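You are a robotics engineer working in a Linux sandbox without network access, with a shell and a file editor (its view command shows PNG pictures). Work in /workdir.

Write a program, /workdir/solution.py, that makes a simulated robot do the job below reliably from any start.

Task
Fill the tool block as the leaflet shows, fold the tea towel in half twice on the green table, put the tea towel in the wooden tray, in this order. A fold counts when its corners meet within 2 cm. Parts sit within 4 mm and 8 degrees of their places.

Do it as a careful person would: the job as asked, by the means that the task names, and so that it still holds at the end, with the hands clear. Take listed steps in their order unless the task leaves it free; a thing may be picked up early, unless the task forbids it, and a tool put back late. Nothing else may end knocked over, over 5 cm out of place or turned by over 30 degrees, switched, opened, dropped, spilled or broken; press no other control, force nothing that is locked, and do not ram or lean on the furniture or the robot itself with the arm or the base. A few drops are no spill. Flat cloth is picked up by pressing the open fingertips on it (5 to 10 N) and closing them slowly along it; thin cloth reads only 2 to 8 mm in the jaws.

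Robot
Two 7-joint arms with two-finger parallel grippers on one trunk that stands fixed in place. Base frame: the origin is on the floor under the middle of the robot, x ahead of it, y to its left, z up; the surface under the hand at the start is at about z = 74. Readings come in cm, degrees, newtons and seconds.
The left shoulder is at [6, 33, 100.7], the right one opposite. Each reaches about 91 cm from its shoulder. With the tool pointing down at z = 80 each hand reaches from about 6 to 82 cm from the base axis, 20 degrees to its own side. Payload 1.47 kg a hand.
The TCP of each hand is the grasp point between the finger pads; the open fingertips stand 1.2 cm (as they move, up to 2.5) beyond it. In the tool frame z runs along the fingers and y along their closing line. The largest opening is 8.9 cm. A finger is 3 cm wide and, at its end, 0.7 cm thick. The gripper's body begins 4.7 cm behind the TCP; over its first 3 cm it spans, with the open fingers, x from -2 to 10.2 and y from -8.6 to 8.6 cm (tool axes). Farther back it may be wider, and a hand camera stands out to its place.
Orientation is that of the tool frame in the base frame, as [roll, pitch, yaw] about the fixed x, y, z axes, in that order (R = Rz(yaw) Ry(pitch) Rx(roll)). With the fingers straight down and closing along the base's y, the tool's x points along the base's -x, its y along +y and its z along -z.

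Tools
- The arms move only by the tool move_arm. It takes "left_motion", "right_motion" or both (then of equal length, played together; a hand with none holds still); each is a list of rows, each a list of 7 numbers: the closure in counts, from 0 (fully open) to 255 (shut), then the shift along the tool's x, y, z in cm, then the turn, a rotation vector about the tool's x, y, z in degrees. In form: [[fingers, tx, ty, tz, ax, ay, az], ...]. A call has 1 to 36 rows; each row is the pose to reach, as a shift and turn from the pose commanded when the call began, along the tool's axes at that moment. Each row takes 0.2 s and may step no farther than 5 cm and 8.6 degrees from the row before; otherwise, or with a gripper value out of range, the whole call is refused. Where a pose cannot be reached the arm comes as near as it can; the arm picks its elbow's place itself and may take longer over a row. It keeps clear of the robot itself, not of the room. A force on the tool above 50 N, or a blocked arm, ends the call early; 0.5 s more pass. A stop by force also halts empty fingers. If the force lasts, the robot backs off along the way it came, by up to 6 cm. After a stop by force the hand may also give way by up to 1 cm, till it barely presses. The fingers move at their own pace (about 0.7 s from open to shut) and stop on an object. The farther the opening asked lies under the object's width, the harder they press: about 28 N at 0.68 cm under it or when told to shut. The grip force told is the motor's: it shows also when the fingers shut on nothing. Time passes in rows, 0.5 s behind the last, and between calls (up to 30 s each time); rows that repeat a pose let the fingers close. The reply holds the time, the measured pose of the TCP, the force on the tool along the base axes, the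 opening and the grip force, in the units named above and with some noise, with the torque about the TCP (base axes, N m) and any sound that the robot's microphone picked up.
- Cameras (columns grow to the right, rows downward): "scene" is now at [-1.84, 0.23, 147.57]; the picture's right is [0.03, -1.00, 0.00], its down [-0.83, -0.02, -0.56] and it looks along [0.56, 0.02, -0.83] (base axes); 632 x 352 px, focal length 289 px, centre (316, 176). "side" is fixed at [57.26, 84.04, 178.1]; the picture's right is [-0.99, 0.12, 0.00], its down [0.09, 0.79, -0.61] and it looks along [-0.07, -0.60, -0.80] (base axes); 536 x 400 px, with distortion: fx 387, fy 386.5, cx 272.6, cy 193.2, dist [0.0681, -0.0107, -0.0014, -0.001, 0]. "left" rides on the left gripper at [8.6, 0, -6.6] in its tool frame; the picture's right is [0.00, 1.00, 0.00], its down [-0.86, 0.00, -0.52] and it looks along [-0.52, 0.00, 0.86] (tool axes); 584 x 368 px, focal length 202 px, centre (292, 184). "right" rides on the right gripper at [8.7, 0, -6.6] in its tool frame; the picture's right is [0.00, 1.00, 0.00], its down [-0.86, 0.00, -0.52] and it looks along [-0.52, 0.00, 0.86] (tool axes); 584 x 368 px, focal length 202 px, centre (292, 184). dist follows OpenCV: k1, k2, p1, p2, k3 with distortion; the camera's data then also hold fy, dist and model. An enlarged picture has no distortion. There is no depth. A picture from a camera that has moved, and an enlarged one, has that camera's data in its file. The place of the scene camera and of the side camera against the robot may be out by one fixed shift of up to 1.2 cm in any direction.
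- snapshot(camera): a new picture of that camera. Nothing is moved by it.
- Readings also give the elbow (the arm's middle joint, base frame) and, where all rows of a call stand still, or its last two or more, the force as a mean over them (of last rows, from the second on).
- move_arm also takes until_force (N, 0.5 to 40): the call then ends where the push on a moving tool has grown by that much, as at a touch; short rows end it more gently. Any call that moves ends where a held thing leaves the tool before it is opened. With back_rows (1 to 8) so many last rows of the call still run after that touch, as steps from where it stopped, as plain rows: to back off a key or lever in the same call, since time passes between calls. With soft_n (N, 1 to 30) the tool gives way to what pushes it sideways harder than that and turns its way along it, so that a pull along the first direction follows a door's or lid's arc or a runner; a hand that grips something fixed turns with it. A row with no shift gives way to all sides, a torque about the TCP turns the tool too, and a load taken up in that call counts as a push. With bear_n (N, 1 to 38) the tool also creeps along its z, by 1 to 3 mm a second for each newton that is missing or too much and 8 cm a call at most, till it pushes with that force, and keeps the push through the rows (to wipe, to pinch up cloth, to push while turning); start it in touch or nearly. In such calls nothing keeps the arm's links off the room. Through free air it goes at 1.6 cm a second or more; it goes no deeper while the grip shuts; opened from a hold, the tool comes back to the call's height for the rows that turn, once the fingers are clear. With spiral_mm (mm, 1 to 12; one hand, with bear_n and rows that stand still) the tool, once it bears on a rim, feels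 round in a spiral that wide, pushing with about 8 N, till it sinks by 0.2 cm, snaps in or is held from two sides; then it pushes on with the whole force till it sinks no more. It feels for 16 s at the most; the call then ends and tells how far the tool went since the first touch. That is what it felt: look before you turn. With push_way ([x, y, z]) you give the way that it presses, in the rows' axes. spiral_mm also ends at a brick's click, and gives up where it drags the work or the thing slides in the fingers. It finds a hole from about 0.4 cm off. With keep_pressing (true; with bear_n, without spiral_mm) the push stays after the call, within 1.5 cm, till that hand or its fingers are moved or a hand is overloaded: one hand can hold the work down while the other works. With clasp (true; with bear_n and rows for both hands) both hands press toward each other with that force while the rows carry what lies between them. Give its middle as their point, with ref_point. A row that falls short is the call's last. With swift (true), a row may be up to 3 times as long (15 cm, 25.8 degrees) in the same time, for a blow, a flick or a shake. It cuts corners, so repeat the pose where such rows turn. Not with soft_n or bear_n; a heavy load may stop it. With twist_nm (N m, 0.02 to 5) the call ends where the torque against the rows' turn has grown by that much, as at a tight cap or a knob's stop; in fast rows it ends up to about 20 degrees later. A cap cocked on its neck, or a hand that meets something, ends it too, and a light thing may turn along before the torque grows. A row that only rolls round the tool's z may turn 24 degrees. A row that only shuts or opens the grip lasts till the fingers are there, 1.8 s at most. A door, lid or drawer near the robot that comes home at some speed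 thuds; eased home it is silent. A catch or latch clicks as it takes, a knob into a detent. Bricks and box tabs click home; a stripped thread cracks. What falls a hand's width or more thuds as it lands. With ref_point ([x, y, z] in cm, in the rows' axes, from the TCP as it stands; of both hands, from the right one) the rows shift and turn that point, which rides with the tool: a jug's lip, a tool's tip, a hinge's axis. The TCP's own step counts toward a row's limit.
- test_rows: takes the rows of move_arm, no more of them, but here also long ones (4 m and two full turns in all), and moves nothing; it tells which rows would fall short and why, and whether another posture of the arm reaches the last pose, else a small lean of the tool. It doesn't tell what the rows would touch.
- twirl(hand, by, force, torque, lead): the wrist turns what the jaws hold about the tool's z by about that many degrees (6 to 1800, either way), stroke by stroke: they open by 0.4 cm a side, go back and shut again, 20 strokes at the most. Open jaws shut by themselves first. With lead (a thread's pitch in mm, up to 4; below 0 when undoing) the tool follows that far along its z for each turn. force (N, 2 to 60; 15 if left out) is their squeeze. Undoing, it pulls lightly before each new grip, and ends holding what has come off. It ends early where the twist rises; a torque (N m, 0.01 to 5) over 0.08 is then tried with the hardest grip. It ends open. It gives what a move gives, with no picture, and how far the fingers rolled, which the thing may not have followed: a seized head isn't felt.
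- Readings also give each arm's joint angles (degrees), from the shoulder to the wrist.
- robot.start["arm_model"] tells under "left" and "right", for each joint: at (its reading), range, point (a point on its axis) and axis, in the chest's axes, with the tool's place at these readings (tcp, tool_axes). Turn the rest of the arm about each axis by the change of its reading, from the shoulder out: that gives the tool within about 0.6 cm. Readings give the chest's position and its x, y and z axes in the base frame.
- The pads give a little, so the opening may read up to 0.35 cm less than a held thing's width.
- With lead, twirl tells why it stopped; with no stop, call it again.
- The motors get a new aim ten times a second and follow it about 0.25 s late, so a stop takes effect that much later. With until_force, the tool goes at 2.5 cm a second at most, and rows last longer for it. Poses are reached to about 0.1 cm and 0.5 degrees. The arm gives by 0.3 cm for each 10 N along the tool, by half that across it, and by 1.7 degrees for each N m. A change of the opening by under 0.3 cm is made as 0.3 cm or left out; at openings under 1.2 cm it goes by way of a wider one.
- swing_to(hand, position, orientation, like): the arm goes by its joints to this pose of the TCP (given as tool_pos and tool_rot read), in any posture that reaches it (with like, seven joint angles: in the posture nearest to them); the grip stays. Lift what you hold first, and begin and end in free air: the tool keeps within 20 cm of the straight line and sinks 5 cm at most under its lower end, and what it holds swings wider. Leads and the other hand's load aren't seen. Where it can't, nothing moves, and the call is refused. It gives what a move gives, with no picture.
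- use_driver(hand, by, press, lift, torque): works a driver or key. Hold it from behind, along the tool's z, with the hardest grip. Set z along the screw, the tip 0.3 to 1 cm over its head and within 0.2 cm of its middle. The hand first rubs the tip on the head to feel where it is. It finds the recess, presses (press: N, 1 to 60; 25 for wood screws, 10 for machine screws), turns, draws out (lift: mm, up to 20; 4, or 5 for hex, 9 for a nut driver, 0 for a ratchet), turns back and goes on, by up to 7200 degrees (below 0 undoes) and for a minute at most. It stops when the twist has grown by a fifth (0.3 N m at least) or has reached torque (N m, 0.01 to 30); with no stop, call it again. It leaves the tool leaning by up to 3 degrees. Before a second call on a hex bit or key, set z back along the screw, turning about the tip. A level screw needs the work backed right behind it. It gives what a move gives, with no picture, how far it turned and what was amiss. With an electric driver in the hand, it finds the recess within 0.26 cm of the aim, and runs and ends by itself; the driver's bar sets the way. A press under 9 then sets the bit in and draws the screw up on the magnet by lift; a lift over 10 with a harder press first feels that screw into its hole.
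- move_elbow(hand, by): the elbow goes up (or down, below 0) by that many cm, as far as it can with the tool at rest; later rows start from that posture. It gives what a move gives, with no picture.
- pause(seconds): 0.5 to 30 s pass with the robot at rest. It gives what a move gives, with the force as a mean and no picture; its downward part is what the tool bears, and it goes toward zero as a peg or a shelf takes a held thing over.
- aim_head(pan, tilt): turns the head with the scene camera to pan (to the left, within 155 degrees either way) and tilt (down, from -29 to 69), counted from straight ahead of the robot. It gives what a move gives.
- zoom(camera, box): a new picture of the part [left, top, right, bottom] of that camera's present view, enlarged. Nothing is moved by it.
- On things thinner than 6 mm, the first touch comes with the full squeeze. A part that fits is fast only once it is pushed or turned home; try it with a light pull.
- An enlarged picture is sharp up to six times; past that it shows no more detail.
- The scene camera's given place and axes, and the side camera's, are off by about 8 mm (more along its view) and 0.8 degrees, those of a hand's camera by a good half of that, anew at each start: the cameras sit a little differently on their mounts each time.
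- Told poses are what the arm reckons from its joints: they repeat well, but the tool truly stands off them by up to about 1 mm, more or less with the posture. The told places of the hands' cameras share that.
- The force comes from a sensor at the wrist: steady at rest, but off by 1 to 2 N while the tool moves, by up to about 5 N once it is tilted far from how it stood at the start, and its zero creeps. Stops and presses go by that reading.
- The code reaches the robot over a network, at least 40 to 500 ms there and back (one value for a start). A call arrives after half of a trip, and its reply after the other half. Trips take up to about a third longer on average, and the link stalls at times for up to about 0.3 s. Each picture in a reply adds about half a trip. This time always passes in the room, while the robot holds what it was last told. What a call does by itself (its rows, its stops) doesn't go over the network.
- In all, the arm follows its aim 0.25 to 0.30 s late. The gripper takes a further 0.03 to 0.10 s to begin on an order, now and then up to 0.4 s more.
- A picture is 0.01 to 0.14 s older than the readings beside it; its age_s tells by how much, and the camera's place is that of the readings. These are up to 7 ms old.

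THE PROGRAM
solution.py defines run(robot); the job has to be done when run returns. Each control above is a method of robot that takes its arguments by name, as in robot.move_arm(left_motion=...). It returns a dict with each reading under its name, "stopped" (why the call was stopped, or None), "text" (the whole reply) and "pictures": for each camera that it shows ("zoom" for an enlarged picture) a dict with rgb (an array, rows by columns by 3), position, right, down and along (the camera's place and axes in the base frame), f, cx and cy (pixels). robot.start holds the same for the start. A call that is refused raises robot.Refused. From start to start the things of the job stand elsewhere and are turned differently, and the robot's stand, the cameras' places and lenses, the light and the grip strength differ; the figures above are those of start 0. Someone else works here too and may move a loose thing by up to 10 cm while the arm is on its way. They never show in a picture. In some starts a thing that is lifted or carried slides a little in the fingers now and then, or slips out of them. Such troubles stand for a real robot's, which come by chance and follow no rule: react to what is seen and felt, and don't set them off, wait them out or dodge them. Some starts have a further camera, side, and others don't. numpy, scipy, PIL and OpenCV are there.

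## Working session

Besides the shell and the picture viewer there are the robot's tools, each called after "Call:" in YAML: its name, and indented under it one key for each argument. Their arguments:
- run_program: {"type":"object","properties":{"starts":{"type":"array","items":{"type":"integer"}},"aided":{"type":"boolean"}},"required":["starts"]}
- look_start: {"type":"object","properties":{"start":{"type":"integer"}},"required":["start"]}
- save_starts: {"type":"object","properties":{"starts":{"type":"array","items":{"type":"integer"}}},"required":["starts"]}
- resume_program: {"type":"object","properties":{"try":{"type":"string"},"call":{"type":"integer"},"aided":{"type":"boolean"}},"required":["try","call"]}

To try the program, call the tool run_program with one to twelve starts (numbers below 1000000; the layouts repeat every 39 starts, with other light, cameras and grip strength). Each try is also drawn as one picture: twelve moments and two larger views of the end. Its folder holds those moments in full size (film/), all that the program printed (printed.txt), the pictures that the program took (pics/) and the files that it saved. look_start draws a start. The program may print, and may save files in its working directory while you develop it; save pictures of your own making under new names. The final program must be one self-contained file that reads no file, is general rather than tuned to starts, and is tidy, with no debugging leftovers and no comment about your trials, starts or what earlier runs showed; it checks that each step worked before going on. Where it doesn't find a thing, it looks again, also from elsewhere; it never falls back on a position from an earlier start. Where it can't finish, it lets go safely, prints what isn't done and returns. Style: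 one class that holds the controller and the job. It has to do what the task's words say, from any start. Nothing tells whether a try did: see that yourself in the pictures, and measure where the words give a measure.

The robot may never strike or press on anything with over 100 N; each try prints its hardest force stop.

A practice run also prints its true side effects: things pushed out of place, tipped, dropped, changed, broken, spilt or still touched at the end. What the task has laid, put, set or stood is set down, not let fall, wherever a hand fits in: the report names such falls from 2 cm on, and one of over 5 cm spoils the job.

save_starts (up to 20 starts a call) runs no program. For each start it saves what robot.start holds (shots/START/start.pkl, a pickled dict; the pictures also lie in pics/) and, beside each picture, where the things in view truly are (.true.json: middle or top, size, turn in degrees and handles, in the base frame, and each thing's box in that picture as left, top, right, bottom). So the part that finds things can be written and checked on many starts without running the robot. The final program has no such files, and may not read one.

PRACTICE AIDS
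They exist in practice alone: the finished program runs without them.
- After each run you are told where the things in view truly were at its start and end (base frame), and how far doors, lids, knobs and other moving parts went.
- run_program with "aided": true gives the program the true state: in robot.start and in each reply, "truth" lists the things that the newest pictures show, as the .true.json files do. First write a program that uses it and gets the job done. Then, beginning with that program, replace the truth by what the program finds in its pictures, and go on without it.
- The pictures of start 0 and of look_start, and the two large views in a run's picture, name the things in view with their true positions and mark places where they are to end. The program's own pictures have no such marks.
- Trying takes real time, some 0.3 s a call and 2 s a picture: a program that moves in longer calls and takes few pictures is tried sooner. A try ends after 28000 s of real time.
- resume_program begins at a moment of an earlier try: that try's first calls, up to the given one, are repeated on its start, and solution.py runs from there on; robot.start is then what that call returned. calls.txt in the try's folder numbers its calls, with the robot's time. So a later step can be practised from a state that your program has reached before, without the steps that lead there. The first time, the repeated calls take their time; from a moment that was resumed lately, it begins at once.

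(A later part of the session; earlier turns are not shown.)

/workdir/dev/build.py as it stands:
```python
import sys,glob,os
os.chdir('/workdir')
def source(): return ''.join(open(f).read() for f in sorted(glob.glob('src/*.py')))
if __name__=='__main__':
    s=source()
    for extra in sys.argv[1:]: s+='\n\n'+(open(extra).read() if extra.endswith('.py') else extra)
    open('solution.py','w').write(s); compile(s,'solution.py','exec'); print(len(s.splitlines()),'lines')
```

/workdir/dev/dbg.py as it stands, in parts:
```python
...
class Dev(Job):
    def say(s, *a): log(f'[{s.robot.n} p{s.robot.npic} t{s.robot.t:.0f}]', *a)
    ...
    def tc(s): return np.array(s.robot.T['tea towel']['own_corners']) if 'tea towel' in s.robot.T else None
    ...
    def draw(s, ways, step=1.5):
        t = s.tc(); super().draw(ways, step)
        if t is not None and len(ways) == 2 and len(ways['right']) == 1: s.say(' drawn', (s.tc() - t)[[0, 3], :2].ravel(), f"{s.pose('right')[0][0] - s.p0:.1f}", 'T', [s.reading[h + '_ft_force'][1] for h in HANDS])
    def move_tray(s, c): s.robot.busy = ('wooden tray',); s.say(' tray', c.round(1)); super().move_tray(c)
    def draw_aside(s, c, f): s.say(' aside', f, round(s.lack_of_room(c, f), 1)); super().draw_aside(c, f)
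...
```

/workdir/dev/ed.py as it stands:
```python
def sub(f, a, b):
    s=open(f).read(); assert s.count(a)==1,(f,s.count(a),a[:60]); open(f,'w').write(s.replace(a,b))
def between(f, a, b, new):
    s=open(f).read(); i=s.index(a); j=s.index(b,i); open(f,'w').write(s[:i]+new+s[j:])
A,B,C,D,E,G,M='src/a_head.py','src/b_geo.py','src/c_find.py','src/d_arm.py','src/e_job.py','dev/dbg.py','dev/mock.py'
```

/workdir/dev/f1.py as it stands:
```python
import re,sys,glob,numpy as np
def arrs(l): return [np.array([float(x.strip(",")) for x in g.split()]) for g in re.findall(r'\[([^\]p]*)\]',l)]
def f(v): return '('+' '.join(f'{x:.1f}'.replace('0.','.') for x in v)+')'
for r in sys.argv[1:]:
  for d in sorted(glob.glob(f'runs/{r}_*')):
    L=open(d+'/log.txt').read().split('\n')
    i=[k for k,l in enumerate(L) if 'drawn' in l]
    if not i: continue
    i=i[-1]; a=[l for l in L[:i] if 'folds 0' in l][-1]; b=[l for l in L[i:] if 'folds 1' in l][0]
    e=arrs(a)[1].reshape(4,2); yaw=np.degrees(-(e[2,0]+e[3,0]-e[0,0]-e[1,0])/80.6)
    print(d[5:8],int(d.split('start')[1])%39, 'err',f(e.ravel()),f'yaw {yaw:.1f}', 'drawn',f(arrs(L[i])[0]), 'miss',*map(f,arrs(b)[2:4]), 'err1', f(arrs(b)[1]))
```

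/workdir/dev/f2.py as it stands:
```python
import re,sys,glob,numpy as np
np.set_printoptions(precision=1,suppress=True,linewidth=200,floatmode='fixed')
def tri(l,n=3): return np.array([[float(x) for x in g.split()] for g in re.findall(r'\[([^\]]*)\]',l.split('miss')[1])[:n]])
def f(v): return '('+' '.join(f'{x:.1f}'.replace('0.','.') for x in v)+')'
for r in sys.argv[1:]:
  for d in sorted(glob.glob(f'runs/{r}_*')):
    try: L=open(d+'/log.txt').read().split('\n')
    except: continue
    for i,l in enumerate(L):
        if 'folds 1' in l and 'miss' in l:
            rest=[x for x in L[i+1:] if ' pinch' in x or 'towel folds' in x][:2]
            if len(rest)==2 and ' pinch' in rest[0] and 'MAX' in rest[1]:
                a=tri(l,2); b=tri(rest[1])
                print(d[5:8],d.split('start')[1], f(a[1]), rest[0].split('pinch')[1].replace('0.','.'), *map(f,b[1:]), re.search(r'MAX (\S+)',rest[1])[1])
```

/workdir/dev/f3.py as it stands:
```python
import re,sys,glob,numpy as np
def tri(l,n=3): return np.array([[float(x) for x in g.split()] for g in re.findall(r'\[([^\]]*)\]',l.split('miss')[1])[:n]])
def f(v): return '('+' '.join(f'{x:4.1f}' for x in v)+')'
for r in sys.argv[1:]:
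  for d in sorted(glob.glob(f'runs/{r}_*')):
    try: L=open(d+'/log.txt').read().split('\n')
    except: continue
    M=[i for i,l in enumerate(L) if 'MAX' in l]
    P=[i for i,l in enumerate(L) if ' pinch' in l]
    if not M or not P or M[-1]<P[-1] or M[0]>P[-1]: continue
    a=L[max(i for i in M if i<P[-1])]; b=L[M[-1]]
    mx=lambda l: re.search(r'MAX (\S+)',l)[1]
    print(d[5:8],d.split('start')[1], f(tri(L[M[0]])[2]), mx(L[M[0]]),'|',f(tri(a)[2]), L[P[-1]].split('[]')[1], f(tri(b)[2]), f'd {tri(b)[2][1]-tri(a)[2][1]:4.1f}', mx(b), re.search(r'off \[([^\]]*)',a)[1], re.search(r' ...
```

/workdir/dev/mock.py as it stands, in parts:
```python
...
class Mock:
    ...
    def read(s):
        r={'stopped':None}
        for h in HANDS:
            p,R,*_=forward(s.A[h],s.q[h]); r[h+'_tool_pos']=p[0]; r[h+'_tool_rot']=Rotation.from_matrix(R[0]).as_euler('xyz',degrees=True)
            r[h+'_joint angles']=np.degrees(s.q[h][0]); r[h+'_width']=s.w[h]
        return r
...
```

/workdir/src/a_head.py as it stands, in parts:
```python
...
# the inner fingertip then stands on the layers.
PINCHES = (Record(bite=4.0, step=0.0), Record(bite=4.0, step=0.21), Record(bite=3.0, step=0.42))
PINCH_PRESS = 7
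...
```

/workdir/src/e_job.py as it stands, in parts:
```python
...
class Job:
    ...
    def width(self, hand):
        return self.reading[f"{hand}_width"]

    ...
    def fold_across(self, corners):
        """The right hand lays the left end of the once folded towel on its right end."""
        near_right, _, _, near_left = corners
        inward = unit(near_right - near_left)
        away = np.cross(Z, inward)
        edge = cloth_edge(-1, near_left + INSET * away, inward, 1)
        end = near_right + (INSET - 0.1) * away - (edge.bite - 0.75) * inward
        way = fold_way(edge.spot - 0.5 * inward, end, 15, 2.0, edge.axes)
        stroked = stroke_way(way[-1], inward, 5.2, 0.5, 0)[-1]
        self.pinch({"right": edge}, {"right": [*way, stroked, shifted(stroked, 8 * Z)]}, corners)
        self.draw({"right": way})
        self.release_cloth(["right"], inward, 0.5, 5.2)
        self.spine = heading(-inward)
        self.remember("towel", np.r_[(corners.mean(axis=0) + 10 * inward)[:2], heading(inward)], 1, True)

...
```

```bash
cd /workdir && grep -hv "towel folds\|END\|\]  pinch" runs/{104,105,106,107}_*/log.txt | cut -c1-150
```

```text
VAR 2.0 0.42 0 None 7
   press  w 3.52 tip [ 6.1 19.2  0.3] [0.4 0.3 0.2] [-0.4 -0.7  0.3] [0.2 0.4 1.3] MAX 1.60 z0 0.1 top 2.5
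   pinch  w 0.68 tip [ 5.9 17.7  0.3] [0.3 0.2 0.2] [-0.5 -0.7  0.3] [0.1 0.4 1.3] MAX 1.60 z0 0.1 top 2.6
   draw   w 0.40 tip [ 7.6 15.5  5. ] [0.3 0.3 0.2] [-0.5 -0.6  0.3] [0.2 0.4 1.3] MAX 1.58 z0 0.1 top 7.4
   draw   w 0.40 tip [ 8.9 16.   1.9] [0.4 0.2 0.2] [-0.6 -0.5  0.3] [0.2 0.2 1.2] MAX 1.39 z0 0.6 top 5.0
   end    w 4.15 tip [ 8.9 16.1  9.2] [0.4 0.2 0.2] [-0.6 -0.5  0.3] [0.2 0.2 1.2] MAX 1.39 z0 0.6 top 2.7
VAR 3.0 0.42 0 ([0, 1.2, 2.0, 3.0], [0, 0.3, 0.4, -0.42]) 7
   press  w 4.51 tip [ 6.1 18.8  0.3] [0.4 0.3 0.2] [-0.4 -0.7  0.3] [0.2 0.5 1.3] MAX 1.67 z0 0.1 top 2.3
   pinch  w 0.65 tip [ 5.9 17.   0.4] [0.3 0.3 0.2] [-0.4 -0.7  0.3] [0.2 1.7 1.4] MAX 2.69 z0 0.1 top 2.8
   draw   w 0.60 tip [ 6.1 15.9  5. ] [0.4 0.3 0.2] [-0.4 -0.5  0.3] [0.3 2.  1.5] MAX 2.84 z0 0.1 top 6.5
   draw   w 0.60 tip [ 8.1 17.   2.1] [ 0.4 -0.   0.2] [ 0.4 -0.1  0.4] [1.2 2.  1.3] MAX 2.63 z0 0.6 top 4.3
   end    w 4.15 tip [ 8.1 17.1  9.2] [0.4 0.1 0.2] [ 0.4 -0.1  0.3] [1.2 2.1 1.3] MAX 2.70 z0 0.6 top 3.4
VAR 3.0 0.42 3 None 7
   press  w 4.51 tip [ 9.1 18.7  0.3] [0.4 0.3 0.2] [-0.4 -0.7  0.3] [0.2 0.5 1.3] MAX 1.67 z0 0.1 top 2.3
   pinch  w 0.68 tip [ 8.9 17.   0.4] [0.3 0.2 0.2] [-0.5 -0.7  0.3] [0.2 0.6 1.3] MAX 1.78 z0 0.1 top 3.5
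   draw   w 0.32 tip [ 9.1 15.9  5. ] [0.3 0.3 0.2] [-0.3 -0.2  0.3] [0.5 1.1 1.4] MAX 1.88 z0 0.1 top 7.8
   draw   w 0.32 tip [10.  16.7  2.1] [0.4 0.2 0.2] [ 0.1 -0.   0.3] [0.9 1.1 1.3] MAX 1.93 z0 0.6 top 5.6
   end    w 4.15 tip [10.  16.7  9.2] [0.4 0.2 0.2] [ 0.1 -0.1  0.3] [0.9 1.1 1.3] MAX 1.93 z0 0.6 top 3.5
VAR 4.2 0.42 0 None 7
   press  w 5.76 tip [ 6.1 18.3  0.3] [0.4 0.3 0.2] [-0.4 -0.7  0.3] [0.2 0.5 1.3] MAX 1.67 z0 0.1 top 2.3
   pinch  w 1.12 tip [ 5.7 16.7  0.3] [0.3 0.2 0.2] [-0.4 -0.8  0.3] [-0.2  1.2  1.4] MAX 2.29 z0 0.1 top 3.1
   draw   w 1.03 tip [ 5.6 16.4  5. ] [0.3 0.3 0.2] [-0.4 -0.7  0.3] [-0.4  1.6  1.3] MAX 2.51 z0 0.1 top 7.7
   draw   w 1.03 tip [ 6.  18.1  1.9] [0.5 0.2 0.2] [ 0.1 -0.2  0.3] [-0.4  2.5  1.3] MAX 2.94 z0 0.6 top 5.2
   end    w 4.20 tip [ 6.1 18.1  9.2] [0.5 0.2 0.2] [ 0.1 -0.2  0.3] [-0.4  2.5  1.3] MAX 2.94 z0 0.6 top 3.5
```

```bash
cd /workdir && python - <<'EOF'
exec(open('dev/ed.py').read())
sub(A,'Record(bite=3.0, step=0.42)','Record(bite=2.3, step=0.42)')
sub(E,'(edge.bite - 0.75) * inward','(edge.bite - 0.7) * inward')
sub(G,'''t = s.tc(); super().draw(ways, step)
''','''t = s.tc(); super().draw(ways, step)
        if len(ways) == 1: s.say(' held', s.width('right'))
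''')
EOF
python dev/build.py dev/dbg.py; cat dev/lg.sh
```

```text
2268 lines
#!/bin/bash
# compact log view: lg.sh dir [from-call] [to-call]
grep -v -e t-shirt -e 'as much as was asked' $1/log.txt | awk -v a=${2:-0} -v b=${3:-99999} '{ if (match($0,/\[[0-9]+/)==1 || match($0,/^   \[[0-9]+/)==1) { s=$0; sub(/^ *\[/,"",s); n=s+0 } if (n>=a && n<=b) print }' | sed -E 's/ +/ /g; s/\[ /[/g; s/ \]/]/g; s/ p[0-9]+ t[0-9]+\]/]/; s/truth moved/TM/; s/little //; s/([ \[-])0\./\1./g'
```

Call:
run_program:
  starts: [27413,27414,27416,27388,27391,27399,27321,27412,27380,27382,27389,27384]
  aided: true

```text
start 27413: the program ran to its end; ended at 604 s after 322 calls; force stops 0; side effects: none; picture: runs/108_start27413/film.png
truly, at the start (base frame, cm): tool block middle [65.0, 27.4, 76.0], turned -86.0 degrees; little spade middle [45.8, 22.9, 74.7], turned 174.0 degrees; little rake middle [35.7, 16.1, 74.7], turned -176.0 degrees; little tamper middle [52.0, 21.0, 74.7], turned -176.0 degrees; little brush middle [41.0, 20.2, 74.7], turned -176.0 degrees; little dibber middle [56.0, 20.4, 74.7], turned -178.0 degrees; gravel vial middle [73.2, -14.5, 77.0], turned 165.0 degrees; sand vial middle [56.4, 9.1, 77.0], turned 159.0 degrees; charcoal vial middle [67.3, -25.8, 77.0], turned 18.0 degrees; chalk vial middle [70.4, -8.1, 77.0], turned -143.0 degrees; bark vial middle [68.6, 4.6, 77.0], turned -99.0 degrees; tea towel middle [49.7, -13.4, 74.1], its own corners [[34.9, -33.8, 74.1], [63.0, -34.1, 74.1], [63.9, 6.2, 74.1], [35.7, 6.4, 74.1]], 100% lying open; green table top [71.5, -10.0, 74.0], turned 90.0 degrees; wooden tray top [54.7, -51.2, 74.5], turned 112.0 degrees
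truly, at the end (base frame, cm): tool block middle [65.1, 27.4, 76.0], turned -86.0 degrees; little spade middle [67.0, 36.9, 82.4], turned 94.0 degrees; little rake middle [67.3, 32.2, 81.9], turned 94.0 degrees; little tamper middle [67.6, 27.6, 81.9], turned 94.0 degrees; little brush middle [67.9, 22.8, 82.2], turned 93.0 degrees; little dibber middle [68.3, 18.2, 82.3], turned 94.0 degrees; gravel vial middle [62.7, 36.6, 79.4], turned -155.0 degrees; sand vial middle [63.0, 31.9, 79.4], turned -172.0 degrees; charcoal vial middle [63.3, 27.2, 79.4], turned 66.0 degrees; chalk vial middle [63.6, 22.6, 79.4], turned -107.0 degrees; bark vial middle [63.9, 17.8, 79.4], turned -70.0 degrees; tea towel middle [53.9, -52.4, 74.9], its own corners [[64.6, -56.6, 74.6], [64.4, -56.3, 74.8], [65.2, -57.1, 74.9], [64.3, -56.8, 75.7]], 28% lying open; green table top [71.5, -10.0, 74.0], turned 90.0 degrees; wooden tray top [54.7, -51.6, 74.5], turned 111.0 degrees; wooden tray middle [54.7, -51.6, 75.4], turned -69.0 degrees; folded yellow t-shirt middle [56.5, 66.8, 77.1], turned -89.0 degrees

start 27414: the program ran to its end; ended at 620 s after 317 calls; force stops 0; side effects: none; picture: runs/108_start27414/film.png
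truly, at the start (base frame, cm): tool block middle [59.3, 41.0, 76.0], turned -93.0 degrees; little spade middle [40.5, 35.2, 74.7], turned 179.0 degrees; little rake middle [30.0, 37.6, 74.7], turned 175.0 degrees; little tamper middle [44.8, 39.0, 74.7], turned -180.0 degrees; little brush middle [35.8, 35.1, 74.7], turned 177.0 degrees; little dibber middle [50.0, 42.7, 74.7], turned -175.0 degrees; gravel vial middle [73.9, -8.9, 77.0], turned 11.0 degrees; sand vial middle [62.5, 14.4, 77.0], turned -50.0 degrees; charcoal vial middle [70.4, 5.9, 77.0], turned 170.0 degrees; chalk vial middle [70.3, -1.1, 77.0], turned 3.0 degrees; bark vial middle [69.8, 18.7, 77.0], turned 55.0 degrees; tea towel middle [44.9, 4.0, 74.1], its own corners [[29.9, -16.4, 74.1], [58.1, -16.7, 74.1], [59.2, 23.5, 74.1], [31.0, 23.9, 74.1]], 100% lying open; green table top [66.5, 5.0, 74.0], turned 90.0 degrees; wooden tray top [49.5, -38.3, 74.5], turned 74.0 degrees; wooden tray middle [49.5, -38.3, 75.4], turned -106.0 degrees
truly, at the end (base frame, cm): tool block middle [59.4, 41.0, 76.0], turned -93.0 degrees; little spade middle [62.4, 50.2, 82.4], turned 87.0 degrees; little rake middle [62.1, 45.5, 81.9], turned 87.0 degrees; little tamper middle [61.9, 40.9, 81.9], turned 87.0 degrees; little brush middle [61.6, 36.2, 82.2], turned 86.0 degrees; little dibber middle [61.4, 31.5, 82.3], turned 86.0 degrees; gravel vial middle [58.1, 50.6, 79.4], turned 40.0 degrees; sand vial middle [57.9, 45.8, 79.4], turned -34.0 degrees; charcoal vial middle [57.6, 41.1, 79.4], turned -171.0 degrees; chalk vial middle [57.4, 36.4, 79.4], turned 26.0 degrees; bark vial middle [57.1, 31.7, 79.4], turned 66.0 degrees; tea towel middle [48.5, -38.9, 74.9], its own corners [[54.6,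 -48.6, 74.6], [54.4, -48.2, 74.8], [54.6, -49.4, 74.9], [53.7, -49.2, 75.6]], 29% lying open; green table top [66.5, 5.0, 74.0], turned 90.0 degrees; wooden tray top [49.5, -38.6, 74.5], turned 72.0 degrees; wooden tray middle [49.5, -38.6, 75.4], turned -108.0 degrees

start 27416: the program ran to its end; ended at 612 s after 319 calls; force stops 0; side effects: none; picture: runs/108_start27416/film.png
truly, at the start (base frame, cm): tool block middle [60.8, 29.8, 76.0], turned -94.0 degrees; little spade middle [40.9, 24.0, 74.7], turned 173.0 degrees; little rake middle [30.8, 33.6, 74.7], turned -179.0 degrees; little tamper middle [47.4, 28.6, 74.7], turned -168.0 degrees; little brush middle [35.5, 24.5, 74.7], turned -177.0 degrees; little dibber middle [52.9, 24.9, 74.7], turned -179.0 degrees; gravel vial middle [64.3, 6.1, 77.0], turned -100.0 degrees; sand vial middle [62.7, -14.7, 77.0], turned -114.0 degrees; charcoal vial middle [70.2, 1.5, 77.0], turned -23.0 degrees; chalk vial middle [62.0, -3.1, 77.0], turned -110.0 degrees; bark vial middle [65.3, 13.8, 77.0], turned 89.0 degrees; tea towel middle [42.5, -6.3, 74.1], its own corners [[27.1, -26.3, 74.1], [55.1, -27.4, 74.1], [57.3, 12.8, 74.1], [29.1, 13.9, 74.1]], 100% lying open; green table top [66.5, -5.0, 74.0], turned 90.0 degrees; wooden tray top [48.7, -48.8, 74.5], turned 70.0 degrees
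truly, at the end (base frame, cm): tool block middle [60.8, 29.8, 76.0], turned -94.0 degrees; little spade middle [64.1, 38.9, 82.4], turned 86.0 degrees; little rake middle [63.7, 34.3, 81.9], turned 86.0 degrees; little tamper middle [63.4, 29.6, 81.9], turned 86.0 degrees; little brush middle [63.0, 24.9, 82.2], turned 86.0 degrees; little dibber middle [62.7, 20.3, 82.3], turned 86.0 degrees; gravel vial middle [59.8, 39.3, 79.4], turned -80.0 degrees; sand vial middle [59.4, 34.6, 79.4], turned -78.0 degrees; charcoal vial middle [59.1, 29.9, 79.4], turned -1.0 degrees; chalk vial middle [58.8, 25.2, 79.4], turned -81.0 degrees; bark vial middle [58.4, 20.5, 79.4], turned 123.0 degrees; tea towel middle [47.7, -48.3, 74.9], its own corners [[53.6, -58.5, 74.6], [53.5, -58.1, 74.8], [53.6, -58.6, 74.9], [53.2, -58.1, 75.6]], 27% lying open; green table top [66.5, -5.0, 74.0], turned 90.0 degrees; wooden tray top [48.3, -48.3, 74.5], turned 69.0 degrees; wooden tray middle [48.3, -48.3, 75.4], turned -111.0 degrees; folded yellow t-shirt middle [51.5, 71.8, 77.1], turned -89.0 degrees

start 27388: the program ran to its end; ended at 768 s after 329 calls; force stops 0; side effects: none; picture: runs/108_start27388/film.png
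truly, at the start (base frame, cm): tool block middle [58.4, 25.4, 76.0], turned -86.0 degrees; little spade middle [40.5, 24.9, 74.7], turned -175.0 degrees; little rake middle [30.4, 25.9, 74.7], turned -173.0 degrees; little tamper middle [45.3, 23.1, 74.7], turned -180.0 degrees; little brush middle [35.7, 23.7, 74.7], turned -178.0 degrees; little dibber middle [49.5, 17.4, 74.7], turned -171.0 degrees; gravel vial middle [61.7, -5.4, 77.0], turned -170.0 degrees; sand vial middle [76.2, -5.6, 77.0], turned -76.0 degrees; charcoal vial middle [79.6, -18.9, 77.0], turned -17.0 degrees; chalk vial middle [73.9, -18.1, 77.0], turned -21.0 degrees; bark vial middle [65.0, 5.0, 77.0], turned -136.0 degrees; tea towel middle [42.8, -14.1, 74.1], its own corners [[27.4, -34.1, 74.1], [55.6, -35.1, 74.1], [57.5, 5.1, 74.1], [29.4, 6.1, 74.1]], 100% lying open; green table top [66.5, -10.0, 74.0], turned 90.0 degrees; wooden tray top [57.1, -48.0, 74.5], turned 105.0 degrees; tool block leaflet middle [84.9, 22.4, 87.3], turned -85.0 degrees; wooden tray middle [57.1, -48.0, 75.4], turned -75.0 degrees
truly, at the end (base frame, cm): tool block middle [58.4, 25.4, 76.0], turned -86.0 degrees; little spade middle [60.4, 35.0, 82.4], turned 94.0 degrees; little rake middle [60.7, 30.3, 81.9], turned 94.0 degrees; little tamper middle [61.0, 25.6, 81.9], turned 94.0 degrees; little brush middle [61.3, 20.9, 82.2], turned 93.0 degrees; little dibber middle [61.6, 16.2, 82.3], turned 94.0 degrees; gravel vial middle [56.1, 34.8, 79.4], turned -131.0 degrees; sand vial middle [56.4, 30.0, 79.4], turned -42.0 degrees; charcoal vial middle [56.7, 25.3, 79.4], turned 35.0 degrees; chalk vial middle [57.0, 20.6, 79.4], turned 19.0 degrees; bark vial middle [57.2, 16.0, 79.4], turned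 -107.0 degrees; tea towel middle [56.3, -49.3, 75.0], its own corners [[66.3, -55.1, 74.6], [66.2, -54.6, 74.8], [66.7, -55.4, 74.9], [65.7, -55.4, 75.7]], 28% lying open; green table top [66.5, -10.0, 74.0], turned 90.0 degrees; wooden tray top [56.9, -48.3, 74.5], turned 104.0 degrees; wooden tray middle [56.9, -48.3, 75.4], turned -76.0 degrees; folded yellow t-shirt middle [51.5, 66.8, 77.1], turned -89.0 degrees

start 27391: the program ran to its end; ended at 748 s after 325 calls; force stops 0; side effects: none; picture: runs/108_start27391/film.png
truly, at the start (base frame, cm): tool block middle [61.2, 33.7, 76.0], turned -95.0 degrees; little spade middle [40.6, 33.1, 74.7], turned -174.0 degrees; little rake middle [30.3, 33.5, 74.7], turned 179.0 degrees; little tamper middle [46.7, 32.9, 74.7], turned -178.0 degrees; little brush middle [35.2, 30.0, 74.7], turned -179.0 degrees; little dibber middle [51.4, 36.3, 74.7], turned -172.0 degrees; gravel vial middle [60.6, -15.9, 77.0], turned -104.0 degrees; sand vial middle [66.6, 4.1, 77.0], turned -116.0 degrees; charcoal vial middle [79.4, -12.7, 77.0], turned -67.0 degrees; chalk vial middle [70.7, -4.4, 77.0], turned 144.0 degrees; bark vial middle [66.5, 11.0, 77.0], turned -49.0 degrees; tea towel middle [45.9, 0.5, 74.1], its own corners [[31.2, -20.0, 74.1], [59.2, -19.9, 74.1], [60.1, 20.0, 74.1], [32.0, 20.2, 74.1]], 100% lying open; green table top [66.5, 0.0, 74.0], turned 90.0 degrees; wooden tray top [46.0, -41.9, 74.5], turned 78.0 degrees; wooden tray middle [46.0, -41.9, 75.4], turned -102.0 degrees
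truly, at the end (base frame, cm): tool block middle [61.8, 33.4, 76.0], turned -97.0 degrees; little spade middle [65.6, 42.5, 82.4], turned 82.0 degrees; little rake middle [65.0, 37.8, 81.9], turned 82.0 degrees; little tamper middle [64.4, 33.1, 81.9], turned 83.0 degrees; little brush middle [63.8, 28.4, 82.2], turned 82.0 degrees; little dibber middle [63.2, 23.8, 82.3], turned 83.0 degrees; gravel vial middle [61.2, 43.0, 79.4], turned -69.0 degrees; sand vial middle [60.7, 38.3, 79.4], turned -98.0 degrees; charcoal vial middle [60.0, 33.6, 79.4], turned -36.0 degrees; chalk vial middle [59.4, 29.0, 79.4], turned 171.0 degrees; bark vial middle [58.8, 24.3, 79.4], turned -36.0 degrees; tea towel middle [45.0, -42.2, 74.9], its own corners [[51.7, -51.7, 74.6], [51.5, -51.4, 74.8], [51.7, -52.5, 74.9], [50.7, -52.1, 75.8]], 28% lying open; green table top [66.5, 0.0, 74.0], turned 90.0 degrees; wooden tray top [46.1, -41.9, 74.5], turned 77.0 degrees; wooden tray middle [46.1, -41.9, 75.4], turned -103.0 degrees; folded yellow t-shirt middle [51.5, 76.8, 77.1], turned -89.0 degrees

start 27399: the program ran to its end; ended at 576 s after 306 calls; force stops 0; side effects: none; picture: runs/108_start27399/film.png
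truly, at the start (base frame, cm): tool block middle [58.6, 27.5, 76.0], turned -85.0 degrees; little spade middle [40.1, 30.1, 74.7], turned -177.0 degrees; little rake middle [30.9, 32.2, 74.7], turned -178.0 degrees; little tamper middle [45.3, 31.7, 74.7], turned 179.0 degrees; little brush middle [36.1, 26.4, 74.7], turned -180.0 degrees; little dibber middle [49.5, 26.8, 74.7], turned -177.0 degrees; gravel vial middle [72.2, 6.1, 77.0], turned -147.0 degrees; sand vial middle [66.0, 3.1, 77.0], turned -88.0 degrees; charcoal vial middle [72.3, -1.3, 77.0], turned 81.0 degrees; chalk vial middle [62.8, -9.8, 77.0], turned 0.0 degrees; bark vial middle [65.4, -2.4, 77.0], turned -53.0 degrees; tea towel middle [44.7, -8.4, 74.1], its own corners [[29.8, -28.9, 74.1], [58.0, -29.1, 74.1], [58.9, 11.2, 74.1], [30.7, 11.4, 74.1]], 100% lying open; green table top [66.5, -5.0, 74.0], turned 90.0 degrees; wooden tray top [56.5, -43.7, 74.5], turned 86.0 degrees; wooden tray middle [56.5, -43.7, 75.4], turned -94.0 degrees
truly, at the end (base frame, cm): tool block middle [58.7, 27.5, 76.0], turned -85.0 degrees; little spade middle [60.4, 37.1, 82.4], turned 95.0 degrees; little rake middle [60.8, 32.5, 81.9], turned 95.0 degrees; little tamper middle [61.3, 27.7, 81.9], turned 95.0 degrees; little brush middle [61.6, 23.1, 82.2], turned 95.0 degrees; little dibber middle [62.0, 18.4, 82.3], turned 95.0 degrees; gravel vial middle [56.1, 36.7, 79.4], turned -120.0 degrees; sand vial middle [56.4, 31.9, 79.4], turned -18.0 degrees; charcoal vial middle [56.9, 27.3, 79.4], turned 113.0 degrees; chalk vial middle [57.4, 22.6, 79.4], turned 42.0 degrees; bark vial middle [57.7, 18.0, 79.4], turned -18.0 degrees; tea towel middle [55.3, -44.0, 74.9], its own corners [[63.3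, -52.2, 74.6], [63.3, -51.9, 74.8], [63.7, -52.8, 74.9], [63.0, -52.4, 75.7]], 28% lying open; green table top [66.5, -5.0, 74.0], turned 90.0 degrees; wooden tray top [56.3, -43.4, 74.5], turned 85.0 degrees; wooden tray middle [56.3, -43.4, 75.4], turned -95.0 degrees; folded yellow t-shirt middle [51.5, 71.8, 77.1], turned -89.0 degrees

start 27321: the program ran to its end; ended at 656 s after 339 calls; force stops 0; side effects: none; picture: runs/108_start27321/film.png
truly, at the start (base frame, cm): tool block middle [58.6, 27.5, 76.0], turned -85.0 degrees; little spade middle [40.1, 30.1, 74.7], turned -177.0 degrees; little rake middle [30.9, 32.2, 74.7], turned -178.0 degrees; little tamper middle [45.3, 31.7, 74.7], turned 179.0 degrees; little brush middle [36.1, 26.4, 74.7], turned -180.0 degrees; little dibber middle [49.4, 26.8, 74.7], turned -177.0 degrees; gravel vial middle [72.2, 6.2, 77.0], turned -147.0 degrees; sand vial middle [66.0, 3.1, 77.0], turned -88.0 degrees; charcoal vial middle [72.3, -1.3, 77.0], turned 81.0 degrees; chalk vial middle [62.8, -9.8, 77.0], turned 0.0 degrees; bark vial middle [65.4, -2.4, 77.0], turned -53.0 degrees; tea towel middle [44.7, -8.4, 74.1], its own corners [[29.9, -28.8, 74.1], [58.0, -29.1, 74.1], [58.9, 11.2, 74.1], [30.7, 11.4, 74.1]], 100% lying open; green table top [66.5, -5.0, 74.0], turned 90.0 degrees; wooden tray top [56.5, -43.7, 74.5], turned 86.0 degrees; wooden tray middle [56.5, -43.7, 75.4], turned -94.0 degrees
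truly, at the end (base frame, cm): tool block middle [58.9, 28.1, 76.0], turned -86.0 degrees; little spade middle [60.8, 37.7, 82.4], turned 94.0 degrees; little rake middle [61.1, 33.0, 81.9], turned 95.0 degrees; little tamper middle [61.5, 28.3, 81.9], turned 95.0 degrees; little brush middle [61.9, 23.6, 82.2], turned 94.0 degrees; little dibber middle [62.2, 18.9, 82.3], turned 96.0 degrees; gravel vial middle [56.4, 37.3, 79.4], turned -120.0 degrees; sand vial middle [56.8, 32.5, 79.4], turned -18.0 degrees; charcoal vial middle [57.1, 27.9, 79.4], turned 89.0 degrees; chalk vial middle [57.5, 23.2, 79.4], turned 41.0 degrees; bark vial middle [57.8, 18.6, 79.4], turned -18.0 degrees; tea towel middle [55.3, -43.8, 74.9], its own corners [[63.4, -52.2, 74.6], [63.3, -51.8, 74.8], [63.5, -52.6, 74.9], [62.7, -52.3, 75.9]], 28% lying open; green table top [66.5, -5.0, 74.0], turned 90.0 degrees; wooden tray top [56.2, -43.5, 74.5], turned 85.0 degrees; wooden tray middle [56.2, -43.5, 75.4], turned -95.0 degrees; folded yellow t-shirt middle [51.5, 71.8, 77.1], turned -89.0 degrees

start 27412: the program ran to its end; ended at 842 s after 421 calls; force stops 0; side effects: none; picture: runs/108_start27412/film.png
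truly, at the start (base frame, cm): tool block middle [65.9, 32.2, 76.0], turned 109.0 degrees; little spade middle [46.3, 25.1, 74.7], turned 178.0 degrees; little rake middle [36.3, 31.2, 74.7], turned 174.0 degrees; little tamper middle [50.6, 27.9, 74.7], turned 176.0 degrees; little brush middle [40.8, 24.5, 74.7], turned 178.0 degrees; little dibber middle [54.3, 28.2, 74.7], turned 178.0 degrees; gravel vial middle [76.1, 5.0, 77.0], turned -73.0 degrees; sand vial middle [83.4, -3.8, 77.0], turned -116.0 degrees; charcoal vial middle [70.3, 3.6, 77.0], turned 59.0 degrees; chalk vial middle [73.9, -19.2, 77.0], turned -122.0 degrees; bark vial middle [63.3, 13.9, 77.0], turned 174.0 degrees; tea towel middle [49.7, -8.4, 74.1], its own corners [[34.8, -28.9, 74.1], [63.0, -29.1, 74.1], [63.9, 11.2, 74.1], [35.7, 11.4, 74.1]], 100% lying open; green table top [71.5, -5.0, 74.0], turned 90.0 degrees; wooden tray top [56.6, -45.0, 74.5], turned 93.0 degrees
truly, at the end (base frame, cm): tool block middle [65.9, 32.2, 76.0], turned 109.0 degrees; little spade middle [66.5, 22.4, 82.4], turned 109.0 degrees; little rake middle [64.9, 26.9, 81.9], turned 110.0 degrees; little tamper middle [63.5, 31.3, 81.9], turned 109.0 degrees; little brush middle [61.8, 35.8, 82.2], turned 109.0 degrees; little dibber middle [60.3, 40.2, 82.3], turned 110.0 degrees; gravel vial middle [70.8, 23.9, 79.4], turned -31.0 degrees; sand vial middle [69.2, 28.4, 79.4], turned -70.0 degrees; charcoal vial middle [67.6, 32.9, 79.4], turned 101.0 degrees; chalk vial middle [65.9, 37.2, 79.4], turned 121.0 degrees; bark vial middle [64.5, 41.7, 79.4], turned -148.0 degrees; tea towel middle [56.0, -46.1, 74.9], its own corners [[64.8, -53.5, 74.6], [64.6, -53.3, 74.8], [65.1, -54.3, 74.9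], [64.1, -54.1, 75.8]], 28% lying open; green table top [71.5, -5.0, 74.0], turned 90.0 degrees; wooden tray top [56.8, -45.2, 74.5], turned 91.0 degrees; wooden tray middle [56.8, -45.2, 75.4], turned -89.0 degrees; folded yellow t-shirt middle [56.5, 71.8, 77.1], turned -89.0 degrees

start 27380: the program ran to its end; ended at 796 s after 356 calls; force stops 0; side effects: none; picture: runs/108_start27380/film.png
truly, at the start (base frame, cm): tool block middle [65.3, 22.3, 76.0], turned 103.0 degrees; little spade middle [45.7, 26.6, 74.7], turned -180.0 degrees; little rake middle [35.3, 26.4, 74.7], turned -177.0 degrees; little tamper middle [50.3, 22.1, 74.7], turned -178.0 degrees; little brush middle [41.5, 24.7, 74.7], turned 180.0 degrees; little dibber middle [54.3, 25.5, 74.7], turned 178.0 degrees; gravel vial middle [78.7, -5.7, 77.0], turned 32.0 degrees; sand vial middle [69.5, 1.7, 77.0], turned -156.0 degrees; charcoal vial middle [82.8, -12.8, 77.0], turned 34.0 degrees; chalk vial middle [68.8, -6.5, 77.0], turned -101.0 degrees; bark vial middle [73.6, -11.4, 77.0], turned -171.0 degrees; tea towel middle [50.3, -14.3, 74.1], its own corners [[35.9, -35.0, 74.1], [64.0, -34.7, 74.1], [64.1, 5.6, 74.1], [36.0, 5.3, 74.1]], 100% lying open; green table top [71.5, -10.0, 74.0], turned 90.0 degrees; wooden tray top [59.2, -47.8, 74.5], turned 91.0 degrees
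truly, at the end (base frame, cm): tool block middle [65.3, 22.3, 76.0], turned 103.0 degrees; little spade middle [64.8, 12.5, 82.4], turned 103.0 degrees; little rake middle [63.8, 17.1, 81.9], turned 102.0 degrees; little tamper middle [62.8, 21.7, 81.9], turned 103.0 degrees; little brush middle [61.7, 26.3, 82.2], turned 102.0 degrees; little dibber middle [60.7, 30.9, 82.3], turned 102.0 degrees; gravel vial middle [69.2, 13.5, 79.4], turned 53.0 degrees; sand vial middle [68.2, 18.1, 79.4], turned -117.0 degrees; charcoal vial middle [67.1, 22.6, 79.4], turned 97.0 degrees; chalk vial middle [66.0, 27.2, 79.4], turned 123.0 degrees; bark vial middle [65.1, 31.8, 79.4], turned -124.0 degrees; tea towel middle [57.8, -48.8, 74.9], its own corners [[66.3, -56.4, 74.6], [66.2, -56.2, 74.8], [66.6, -57.3, 74.9], [65.6, -57.0, 75.7]], 28% lying open; green table top [71.5, -10.0, 74.0], turned 90.0 degrees; wooden tray top [58.8, -47.9, 74.5], turned 88.0 degrees; wooden tray middle [58.8, -47.9, 75.4], turned -92.0 degrees; folded yellow t-shirt middle [56.5, 66.8, 77.1], turned -89.0 degrees

start 27382: the program ran to its end; ended at 593 s after 330 calls; force stops 0; side effects: none; picture: runs/108_start27382/film.png
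truly, at the start (base frame, cm): tool block middle [54.5, 37.8, 76.0], turned 87.0 degrees; little spade middle [34.8, 27.3, 74.7], turned -178.0 degrees; little rake middle [26.6, 23.7, 74.7], turned 172.0 degrees; little tamper middle [40.1, 21.5, 74.7], turned -173.0 degrees; little brush middle [31.1, 26.4, 74.7], turned -180.0 degrees; little dibber middle [45.2, 22.4, 74.7], turned -173.0 degrees; gravel vial middle [67.9, 1.4, 77.0], turned -177.0 degrees; sand vial middle [57.4, -9.7, 77.0], turned -55.0 degrees; charcoal vial middle [62.7, -11.6, 77.0], turned -173.0 degrees; chalk vial middle [59.9, 7.2, 77.0], turned 33.0 degrees; bark vial middle [61.5, -2.4, 77.0], turned -97.0 degrees; tea towel middle [37.3, -9.1, 74.1], its own corners [[23.1, -30.0, 74.1], [51.3, -29.3, 74.1], [50.8, 10.9, 74.1], [22.7, 10.3, 74.1]], 100% lying open; green table top [61.5, -5.0, 74.0], turned 90.0 degrees; wooden tray top [39.9, -47.5, 74.5], turned 107.0 degrees; tool block leaflet middle [76.2, 30.0, 87.3], turned -85.0 degrees
truly, at the end (base frame, cm): tool block middle [54.6, 37.8, 76.0], turned 87.0 degrees; little spade middle [51.5, 28.5, 82.4], turned 87.0 degrees; little rake middle [51.8, 33.2, 81.9], turned 87.0 degrees; little tamper middle [52.0, 38.0, 81.9], turned 87.0 degrees; little brush middle [52.2, 42.6, 82.2], turned 87.0 degrees; little dibber middle [52.5, 47.3, 82.3], turned 87.0 degrees; gravel vial middle [55.9, 28.4, 79.4], turned -173.0 degrees; sand vial middle [56.2, 33.0, 79.4], turned -18.0 degrees; charcoal vial middle [56.4, 37.7, 79.4], turned -138.0 degrees; chalk vial middle [56.7, 42.4, 79.4], turned 56.0 degrees; bark vial middle [56.9, 47.1, 79.4], turned -67.0 degrees; tea towel middle [38.6, -47.7, 74.9], its own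 corners [[49.1, -52.8, 74.6], [48.8, -52.5, 74.8], [49.3, -53.2, 74.9], [48.4, -53.2, 75.5]], 27% lying open; green table top [61.5, -5.0, 74.0], turned 90.0 degrees; wooden tray top [39.2, -46.9, 74.5], turned 106.0 degrees; wooden tray middle [39.2, -46.9, 75.4], turned -74.0 degrees; folded yellow t-shirt middle [46.5, 71.8, 77.1], turned -89.0 degrees

start 27389: the program ran to its end; ended at 790 s after 407 calls; force stops 1, the hardest at 50 N; side effects: none; picture: runs/108_start27389/film.png
truly, at the start (base frame, cm): tool block middle [61.7, 39.0, 76.0], turned 101.0 degrees; little spade middle [40.5, 30.6, 74.7], turned -180.0 degrees; little rake middle [30.1, 37.2, 74.7], turned -176.0 degrees; little tamper middle [44.3, 29.8, 74.7], turned -177.0 degrees; little brush middle [35.9, 29.7, 74.7], turned -179.0 degrees; little dibber middle [51.8, 31.9, 74.7], turned -177.0 degrees; gravel vial middle [64.1, 1.5, 77.0], turned -94.0 degrees; sand vial middle [65.2, -19.1, 77.0], turned -141.0 degrees; charcoal vial middle [79.8, -10.1, 77.0], turned -64.0 degrees; chalk vial middle [69.9, -1.9, 77.0], turned -22.0 degrees; bark vial middle [67.7, 16.5, 77.0], turned -131.0 degrees; tea towel middle [44.1, -1.5, 74.1], its own corners [[29.5, -22.1, 74.1], [57.6, -22.0, 74.1], [58.1, 18.2, 74.1], [29.9, 18.2, 74.1]], 100% lying open; green table top [66.5, 0.0, 74.0], turned 90.0 degrees; wooden tray top [45.1, -39.1, 74.5], turned 111.0 degrees; wooden tray middle [45.1, -39.1, 75.4], turned -69.0 degrees
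truly, at the end (base frame, cm): tool block middle [61.7, 39.0, 76.0], turned 101.0 degrees; little spade middle [60.9, 29.3, 82.4], turned 101.0 degrees; little rake middle [60.0, 33.9, 81.9], turned 100.0 degrees; little tamper middle [59.2, 38.6, 81.9], turned 100.0 degrees; little brush middle [58.3, 43.1, 82.2], turned 101.0 degrees; little dibber middle [57.4, 47.8, 82.3], turned 101.0 degrees; gravel vial middle [65.4, 30.1, 79.4], turned -54.0 degrees; sand vial middle [64.5, 34.8, 79.4], turned -121.0 degrees; charcoal vial middle [63.6, 39.4, 79.4], turned -23.0 degrees; chalk vial middle [62.7, 44.0, 79.4], turned 18.0 degrees; bark vial middle [61.8, 48.6, 79.4], turned -106.0 degrees; tea towel middle [45.9, -39.7, 74.9], its own corners [[57.2, -41.9, 74.6], [56.8, -41.9, 74.8], [58.7, -39.8, 74.6], [56.6, -41.5, 75.9]], 29% lying open; green table top [66.5, 0.0, 74.0], turned 90.0 degrees; wooden tray top [45.9, -39.2, 74.5], turned 115.0 degrees; wooden tray middle [45.9, -39.2, 75.4], turned -65.0 degrees; folded yellow t-shirt middle [51.5, 76.8, 77.1], turned -89.0 degrees

start 27384: the program ran to its end; ended at 683 s after 324 calls; force stops 0; side effects: none; picture: runs/108_start27384/film.png
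truly, at the start (base frame, cm): tool block middle [54.6, 30.8, 76.0], turned -99.0 degrees; little spade middle [36.8, 22.6, 74.7], turned 180.0 degrees; little rake middle [29.1, 24.3, 74.7], turned 180.0 degrees; little tamper middle [40.3, 23.1, 74.7], turned -180.0 degrees; little brush middle [33.3, 28.0, 74.7], turned 180.0 degrees; little dibber middle [44.1, 23.4, 74.7], turned -179.0 degrees; gravel vial middle [69.9, -19.7, 77.0], turned 58.0 degrees; sand vial middle [58.2, -14.2, 77.0], turned 2.0 degrees; charcoal vial middle [57.5, 8.8, 77.0], turned 79.0 degrees; chalk vial middle [56.6, 0.5, 77.0], turned -19.0 degrees; bark vial middle [67.3, -1.2, 77.0], turned 5.0 degrees; tea towel middle [36.8, -14.5, 74.1], its own corners [[21.8, -34.8, 74.1], [50.0, -35.3, 74.1], [51.1, 5.0, 74.1], [23.0, 5.4, 74.1]], 100% lying open; green table top [61.5, -10.0, 74.0], turned 90.0 degrees; wooden tray top [53.8, -49.8, 74.5], turned 112.0 degrees
truly, at the end (base frame, cm): tool block middle [54.8, 30.2, 76.0], turned -99.0 degrees; little spade middle [59.0, 39.1, 82.4], turned 80.0 degrees; little rake middle [58.2, 34.4, 81.9], turned 81.0 degrees; little tamper middle [57.5, 29.8, 81.9], turned 81.0 degrees; little brush middle [56.7, 25.1, 82.2], turned 82.0 degrees; little dibber middle [55.9, 20.4, 82.3], turned 81.0 degrees; gravel vial middle [54.6, 39.8, 79.4], turned 89.0 degrees; sand vial middle [53.9, 35.1, 79.4], turned 36.0 degrees; charcoal vial middle [53.1, 30.4, 79.4], turned 95.0 degrees; chalk vial middle [52.3, 25.9, 79.4], turned 6.0 degrees; bark vial middle [51.6, 21.2, 79.4], turned 25.0 degrees; tea towel middle [52.2, -50.2, 74.9], its own corners [[63.6, -53.6, 74.6], [63.4, -53.5, 74.8], [63.6, -53.5, 74.9], [62.9, -53.3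, 75.8]], 27% lying open; green table top [61.5, -10.0, 74.0], turned 90.0 degrees; wooden tray top [53.7, -49.8, 74.5], turned 111.0 degrees; wooden tray middle [53.7, -49.8, 75.4], turned -69.0 degrees; folded yellow t-shirt middle [46.5, 66.8, 77.1], turned -89.0 degrees
```

```bash
cd /workdir; python dev/f1.py 108 | sed 's/err (.*yaw/yaw/'; python dev/f2.py 108; python dev/f3.py 108; for d in runs/108_*; do echo $d $(grep " drawn" $d/log.txt | sed 's/.* T//') $(grep " held" $d/log.txt | sed 's/.* held//'); grep '!!\|Trace\|Error' $d/log.txt | cut -c1-130 | grep -v "job is done"; done
```

```text
108 21 yaw -0.4 drawn (.8 .1 .9 .0) miss (.3 .2 .8) (-.5 -.1 .3) err1 (-.1 .4 -.4 -.1)
108 2 yaw -0.3 drawn (.9 .2 1.1 .2) miss (.3 .3 .9) (-.6 -.2 .4) err1 (-.2 .2 -.3 -.2)
108 4 yaw 0.1 drawn (6.1 .1 6.2 .0) miss (.2 .2 .4) (-.6 -.4 .4) err1 (.2 .5 -.2 .1)
108 6 yaw -0.0 drawn (7.4 -.1 7.2 -.2) miss (-.1 .4 .4) (-.6 -.2 .3) err1 (.2 .6 -.5 -.0)
108 10 yaw -0.0 drawn (1.5 .0 1.6 .0) miss (.5 .1 .9) (-.9 -.4 .3) err1 (-.2 .1 -.6 -.2)
108 11 yaw 1.1 drawn (1.1 -.4 .4 -.4) miss (.1 .5 .8) (-.2 -.3 .3) err1 (.1 -.6 -.7 -.7)
108 13 yaw -0.4 drawn (.9 .1 1.2 .0) miss (.3 .5 .8) (-.4 -.3 .5) err1 (-.1 .3 -.1 -.2)
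108 21 yaw -0.2 drawn (1.1 .1 1.3 .2) miss (.3 .2 .7) (-.6 -.2 .6) err1 (.1 .4 -.3 -.1)
108 34 yaw -0.1 drawn (.9 .1 1.1 .1) miss (.2 .3 .7) (-.6 -.2 .3) err1 (-.1 .3 -.4 -.2)
108 35 yaw -0.3 drawn (1.1 .2 1.1 .2) miss (.5 .1 .9) (-.8 -.3 .6) err1 (.2 .1 -.4 -.0)
108 36 yaw -0.3 drawn (1.2 -.1 1.1 -.1) miss (.3 .4 .8) (-.3 -.2 .7) err1 (.1 .3 .1 -.2)
108 38 yaw -0.3 drawn (1.9 .0 1.9 .0) miss (.3 .3 .8) (-.7 -.2 .5) err1 (.2 .4 -.3 -.2)
108 27321 (-.5 -.1 .3)  [] [.71] (-.4 -.9 .3) (-.1 .3 1.5) 1.72
108 27380 (-.6 -.2 .4)  [] [.68] (-.8 -1.0 .3) (-.4 .1 1.3) 1.64
108 27382 (-.6 -.4 .4)  [] [.7] (-.2 -.9 .3) (.3 -.1 1.2) 1.30
108 27384 (-.6 -.2 .3)  [] [.75] (-.3 -.6 .4) (.3 .3 1.3) 1.41
108 27388 (-.9 -.4 .3)  [] [.76] (-.3 -1.2 .3) (.1 -.3 1.5) 1.58
108 27389 (-.2 -.3 .3)  [] [.67] (.6 -2.1 .1) (.5 -1.2 1.1) 2.53
108 27391 (-.4 -.3 .5)  [] [.68] (-.6 -1.2 .0) (-.3 -.3 1.4) 1.79
108 27399 (-.6 -.2 .6)  [] [.72] (-.3 -.9 .4) (.0 .0 1.3) 1.31
108 27412 (-.6 -.2 .3)  [] [.69] (-.7 -1.0 .3) (-.2 -.0 1.4) 1.57
108 27413 (-.8 -.3 .6)  [] [.72] (-.5 -1.0 .3) (.1 .0 1.3) 1.54
108 27414 (-.3 -.2 .7)  [] [.73] (-.7 -1.0 .2) (-.4 -.1 1.3) 1.66
108 27416 (-.7 -.2 .5)  [] [.81] (-.2 -.9 .4) (.2 .0 1.4) 1.44
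108 27321 (-0.1  0.3  1.5) 1.72 | (-0.2  0.5  1.5)  [0.61] (-0.2  0.7  1.3) d  0.2 1.48 -27.9   0.7 2.7
108 27380 (-0.4  0.1  1.3) 1.64 | (-0.6  0.4  1.4)  [0.4] (-0.7  0.6  1.1) d  0.2 1.44 -27.9  -0.5 2.6
108 27382 ( 0.3 -0.1  1.2) 1.30 | ( 0.1  0.5  1.2)  [0.37] (-0.3  0.8  0.9) d  0.3 1.21 -28.6   1.6 2.7
108 27384 ( 0.3  0.3  1.3) 1.41 | ( 0.2  0.4  1.4)  [0.71] ( 0.5  0.6  1.2) d  0.2 1.42 -28.5   0.3 2.9
108 27388 ( 0.1 -0.3  1.5) 1.58 | (-0.0 -0.2  1.2)  [0.55] (-0.2  0.6  1.1) d  0.8 1.30 -28.    0.4 2.6
108 27389 ( 0.5 -1.2  1.1) 2.53 | ( 0.6 -0.2  1.2)  [0.39] ( 0.6  0.4  1.3) d  0.6 3.00 -28.   1. 2.9
108 27391 (-0.3 -0.3  1.4) 1.79 | (-0.3  0.0  1.5)  [0.53] (-0.7  0.8  1.2) d  0.8 1.61 -28.3   0.5 2.9
108 27399 ( 0.0  0.0  1.3) 1.31 | (-0.1  0.1  1.2)  [0.53] (-0.2  0.3  1.1) d  0.2 1.16 -28.9  -0.5 2.6
108 27412 (-0.2 -0.0  1.4) 1.57 | (-0.3  0.1  1.4)  [0.32] (-0.7  0.7  1.2) d  0.6 1.51 -27.8   0.2 2.7
108 27413 ( 0.1  0.0  1.3) 1.54 | ( 0.0  0.1  1.3)  [0.68] (-0.1  0.3  1.1) d  0.2 1.24 -27.7  -0.2 2.6
108 27414 (-0.4 -0.1  1.3) 1.66 | (-0.4 -0.1  1.2)  [0.59] (-0.9  0.6  1.0) d  0.7 1.47 -28.3   1.4 2.9
108 27416 ( 0.2  0.0  1.4) 1.44 | ( 0.0  0.1  1.2)  [0.69] ( 0.2  0.5  1.0) d  0.4 1.15 -28.    1.6 2.8
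runs/108_start27321 [-0.6, 1.7] thing left the tool; the commanded pose is now the measured one 0.71 thing left the tool; the commanded pose is now the measured one 0.37 0.37
!! Trying again: the charcoal vial has slid far in the fingers.
!! Trying again: the charcoal vial slipped out of the fingers.
runs/108_start27380 [-1.0, 0.6] 0.65 thing left the tool; the commanded pose is now the measured one 0.32 0.32
runs/108_start27382 [-0.7, 0.5] from two sides; the commanded pose is now the measured one 0.67 thing left the tool; the commanded pose is now the measured one 0.33 0.33
runs/108_start27384 [-0.2, 0.6] from two sides; the commanded pose is now the measured one from two sides; the commanded pose is now the measured one 0.71 thing left the tool; the commanded pose is now the measured one 0.48 0.48
runs/108_start27388 [-0.8, 1.0] 0.76 thing left the tool; the commanded pose is now the measured one 0.32 0.32
runs/108_start27389 [-0.8, 0.7] 0.67 thing left the tool; the commanded pose is now the measured one thing left the tool; the commanded pose is now the measured one 0.2 0.2
!! Trying again: the fingertips don't rest on the towel.
!! Trying again: the towel didn't come along (the fingers are empty).
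runs/108_start27391 [-0.5, 0.8] from two sides; the commanded pose is now the measured one from two sides; the commanded pose is now the measured one 0.68 thing left the tool; the commanded pose is now the measured one 0.3 0.3
runs/108_start27399 [-0.6, 0.3] from two sides; the commanded pose is now the measured one 0.68 thing left the tool; the commanded pose is now the measured one 0.32 0.32
runs/108_start27412 [-0.5, 0.1] 0.64 thing left the tool; the commanded pose is now the measured one 0.32 0.32
!! Trying again: the brush didn't go into its hole.
!! Trying again: the brush didn't go into its hole.
runs/108_start27413 [-0.8, 0.4] 0.68 thing left the tool; the commanded pose is now the measured one 0.4 0.4
runs/108_start27414 [-0.9, 0.8] from two sides; the commanded pose is now the measured one 0.68 thing left the tool; the commanded pose is now the measured one 0.33 0.33
runs/108_start27416 [-1.2, 1.1] from two sides; the commanded pose is now the measured one 0.76 thing left the tool; the commanded pose is now the measured one 0.39 0.39
```

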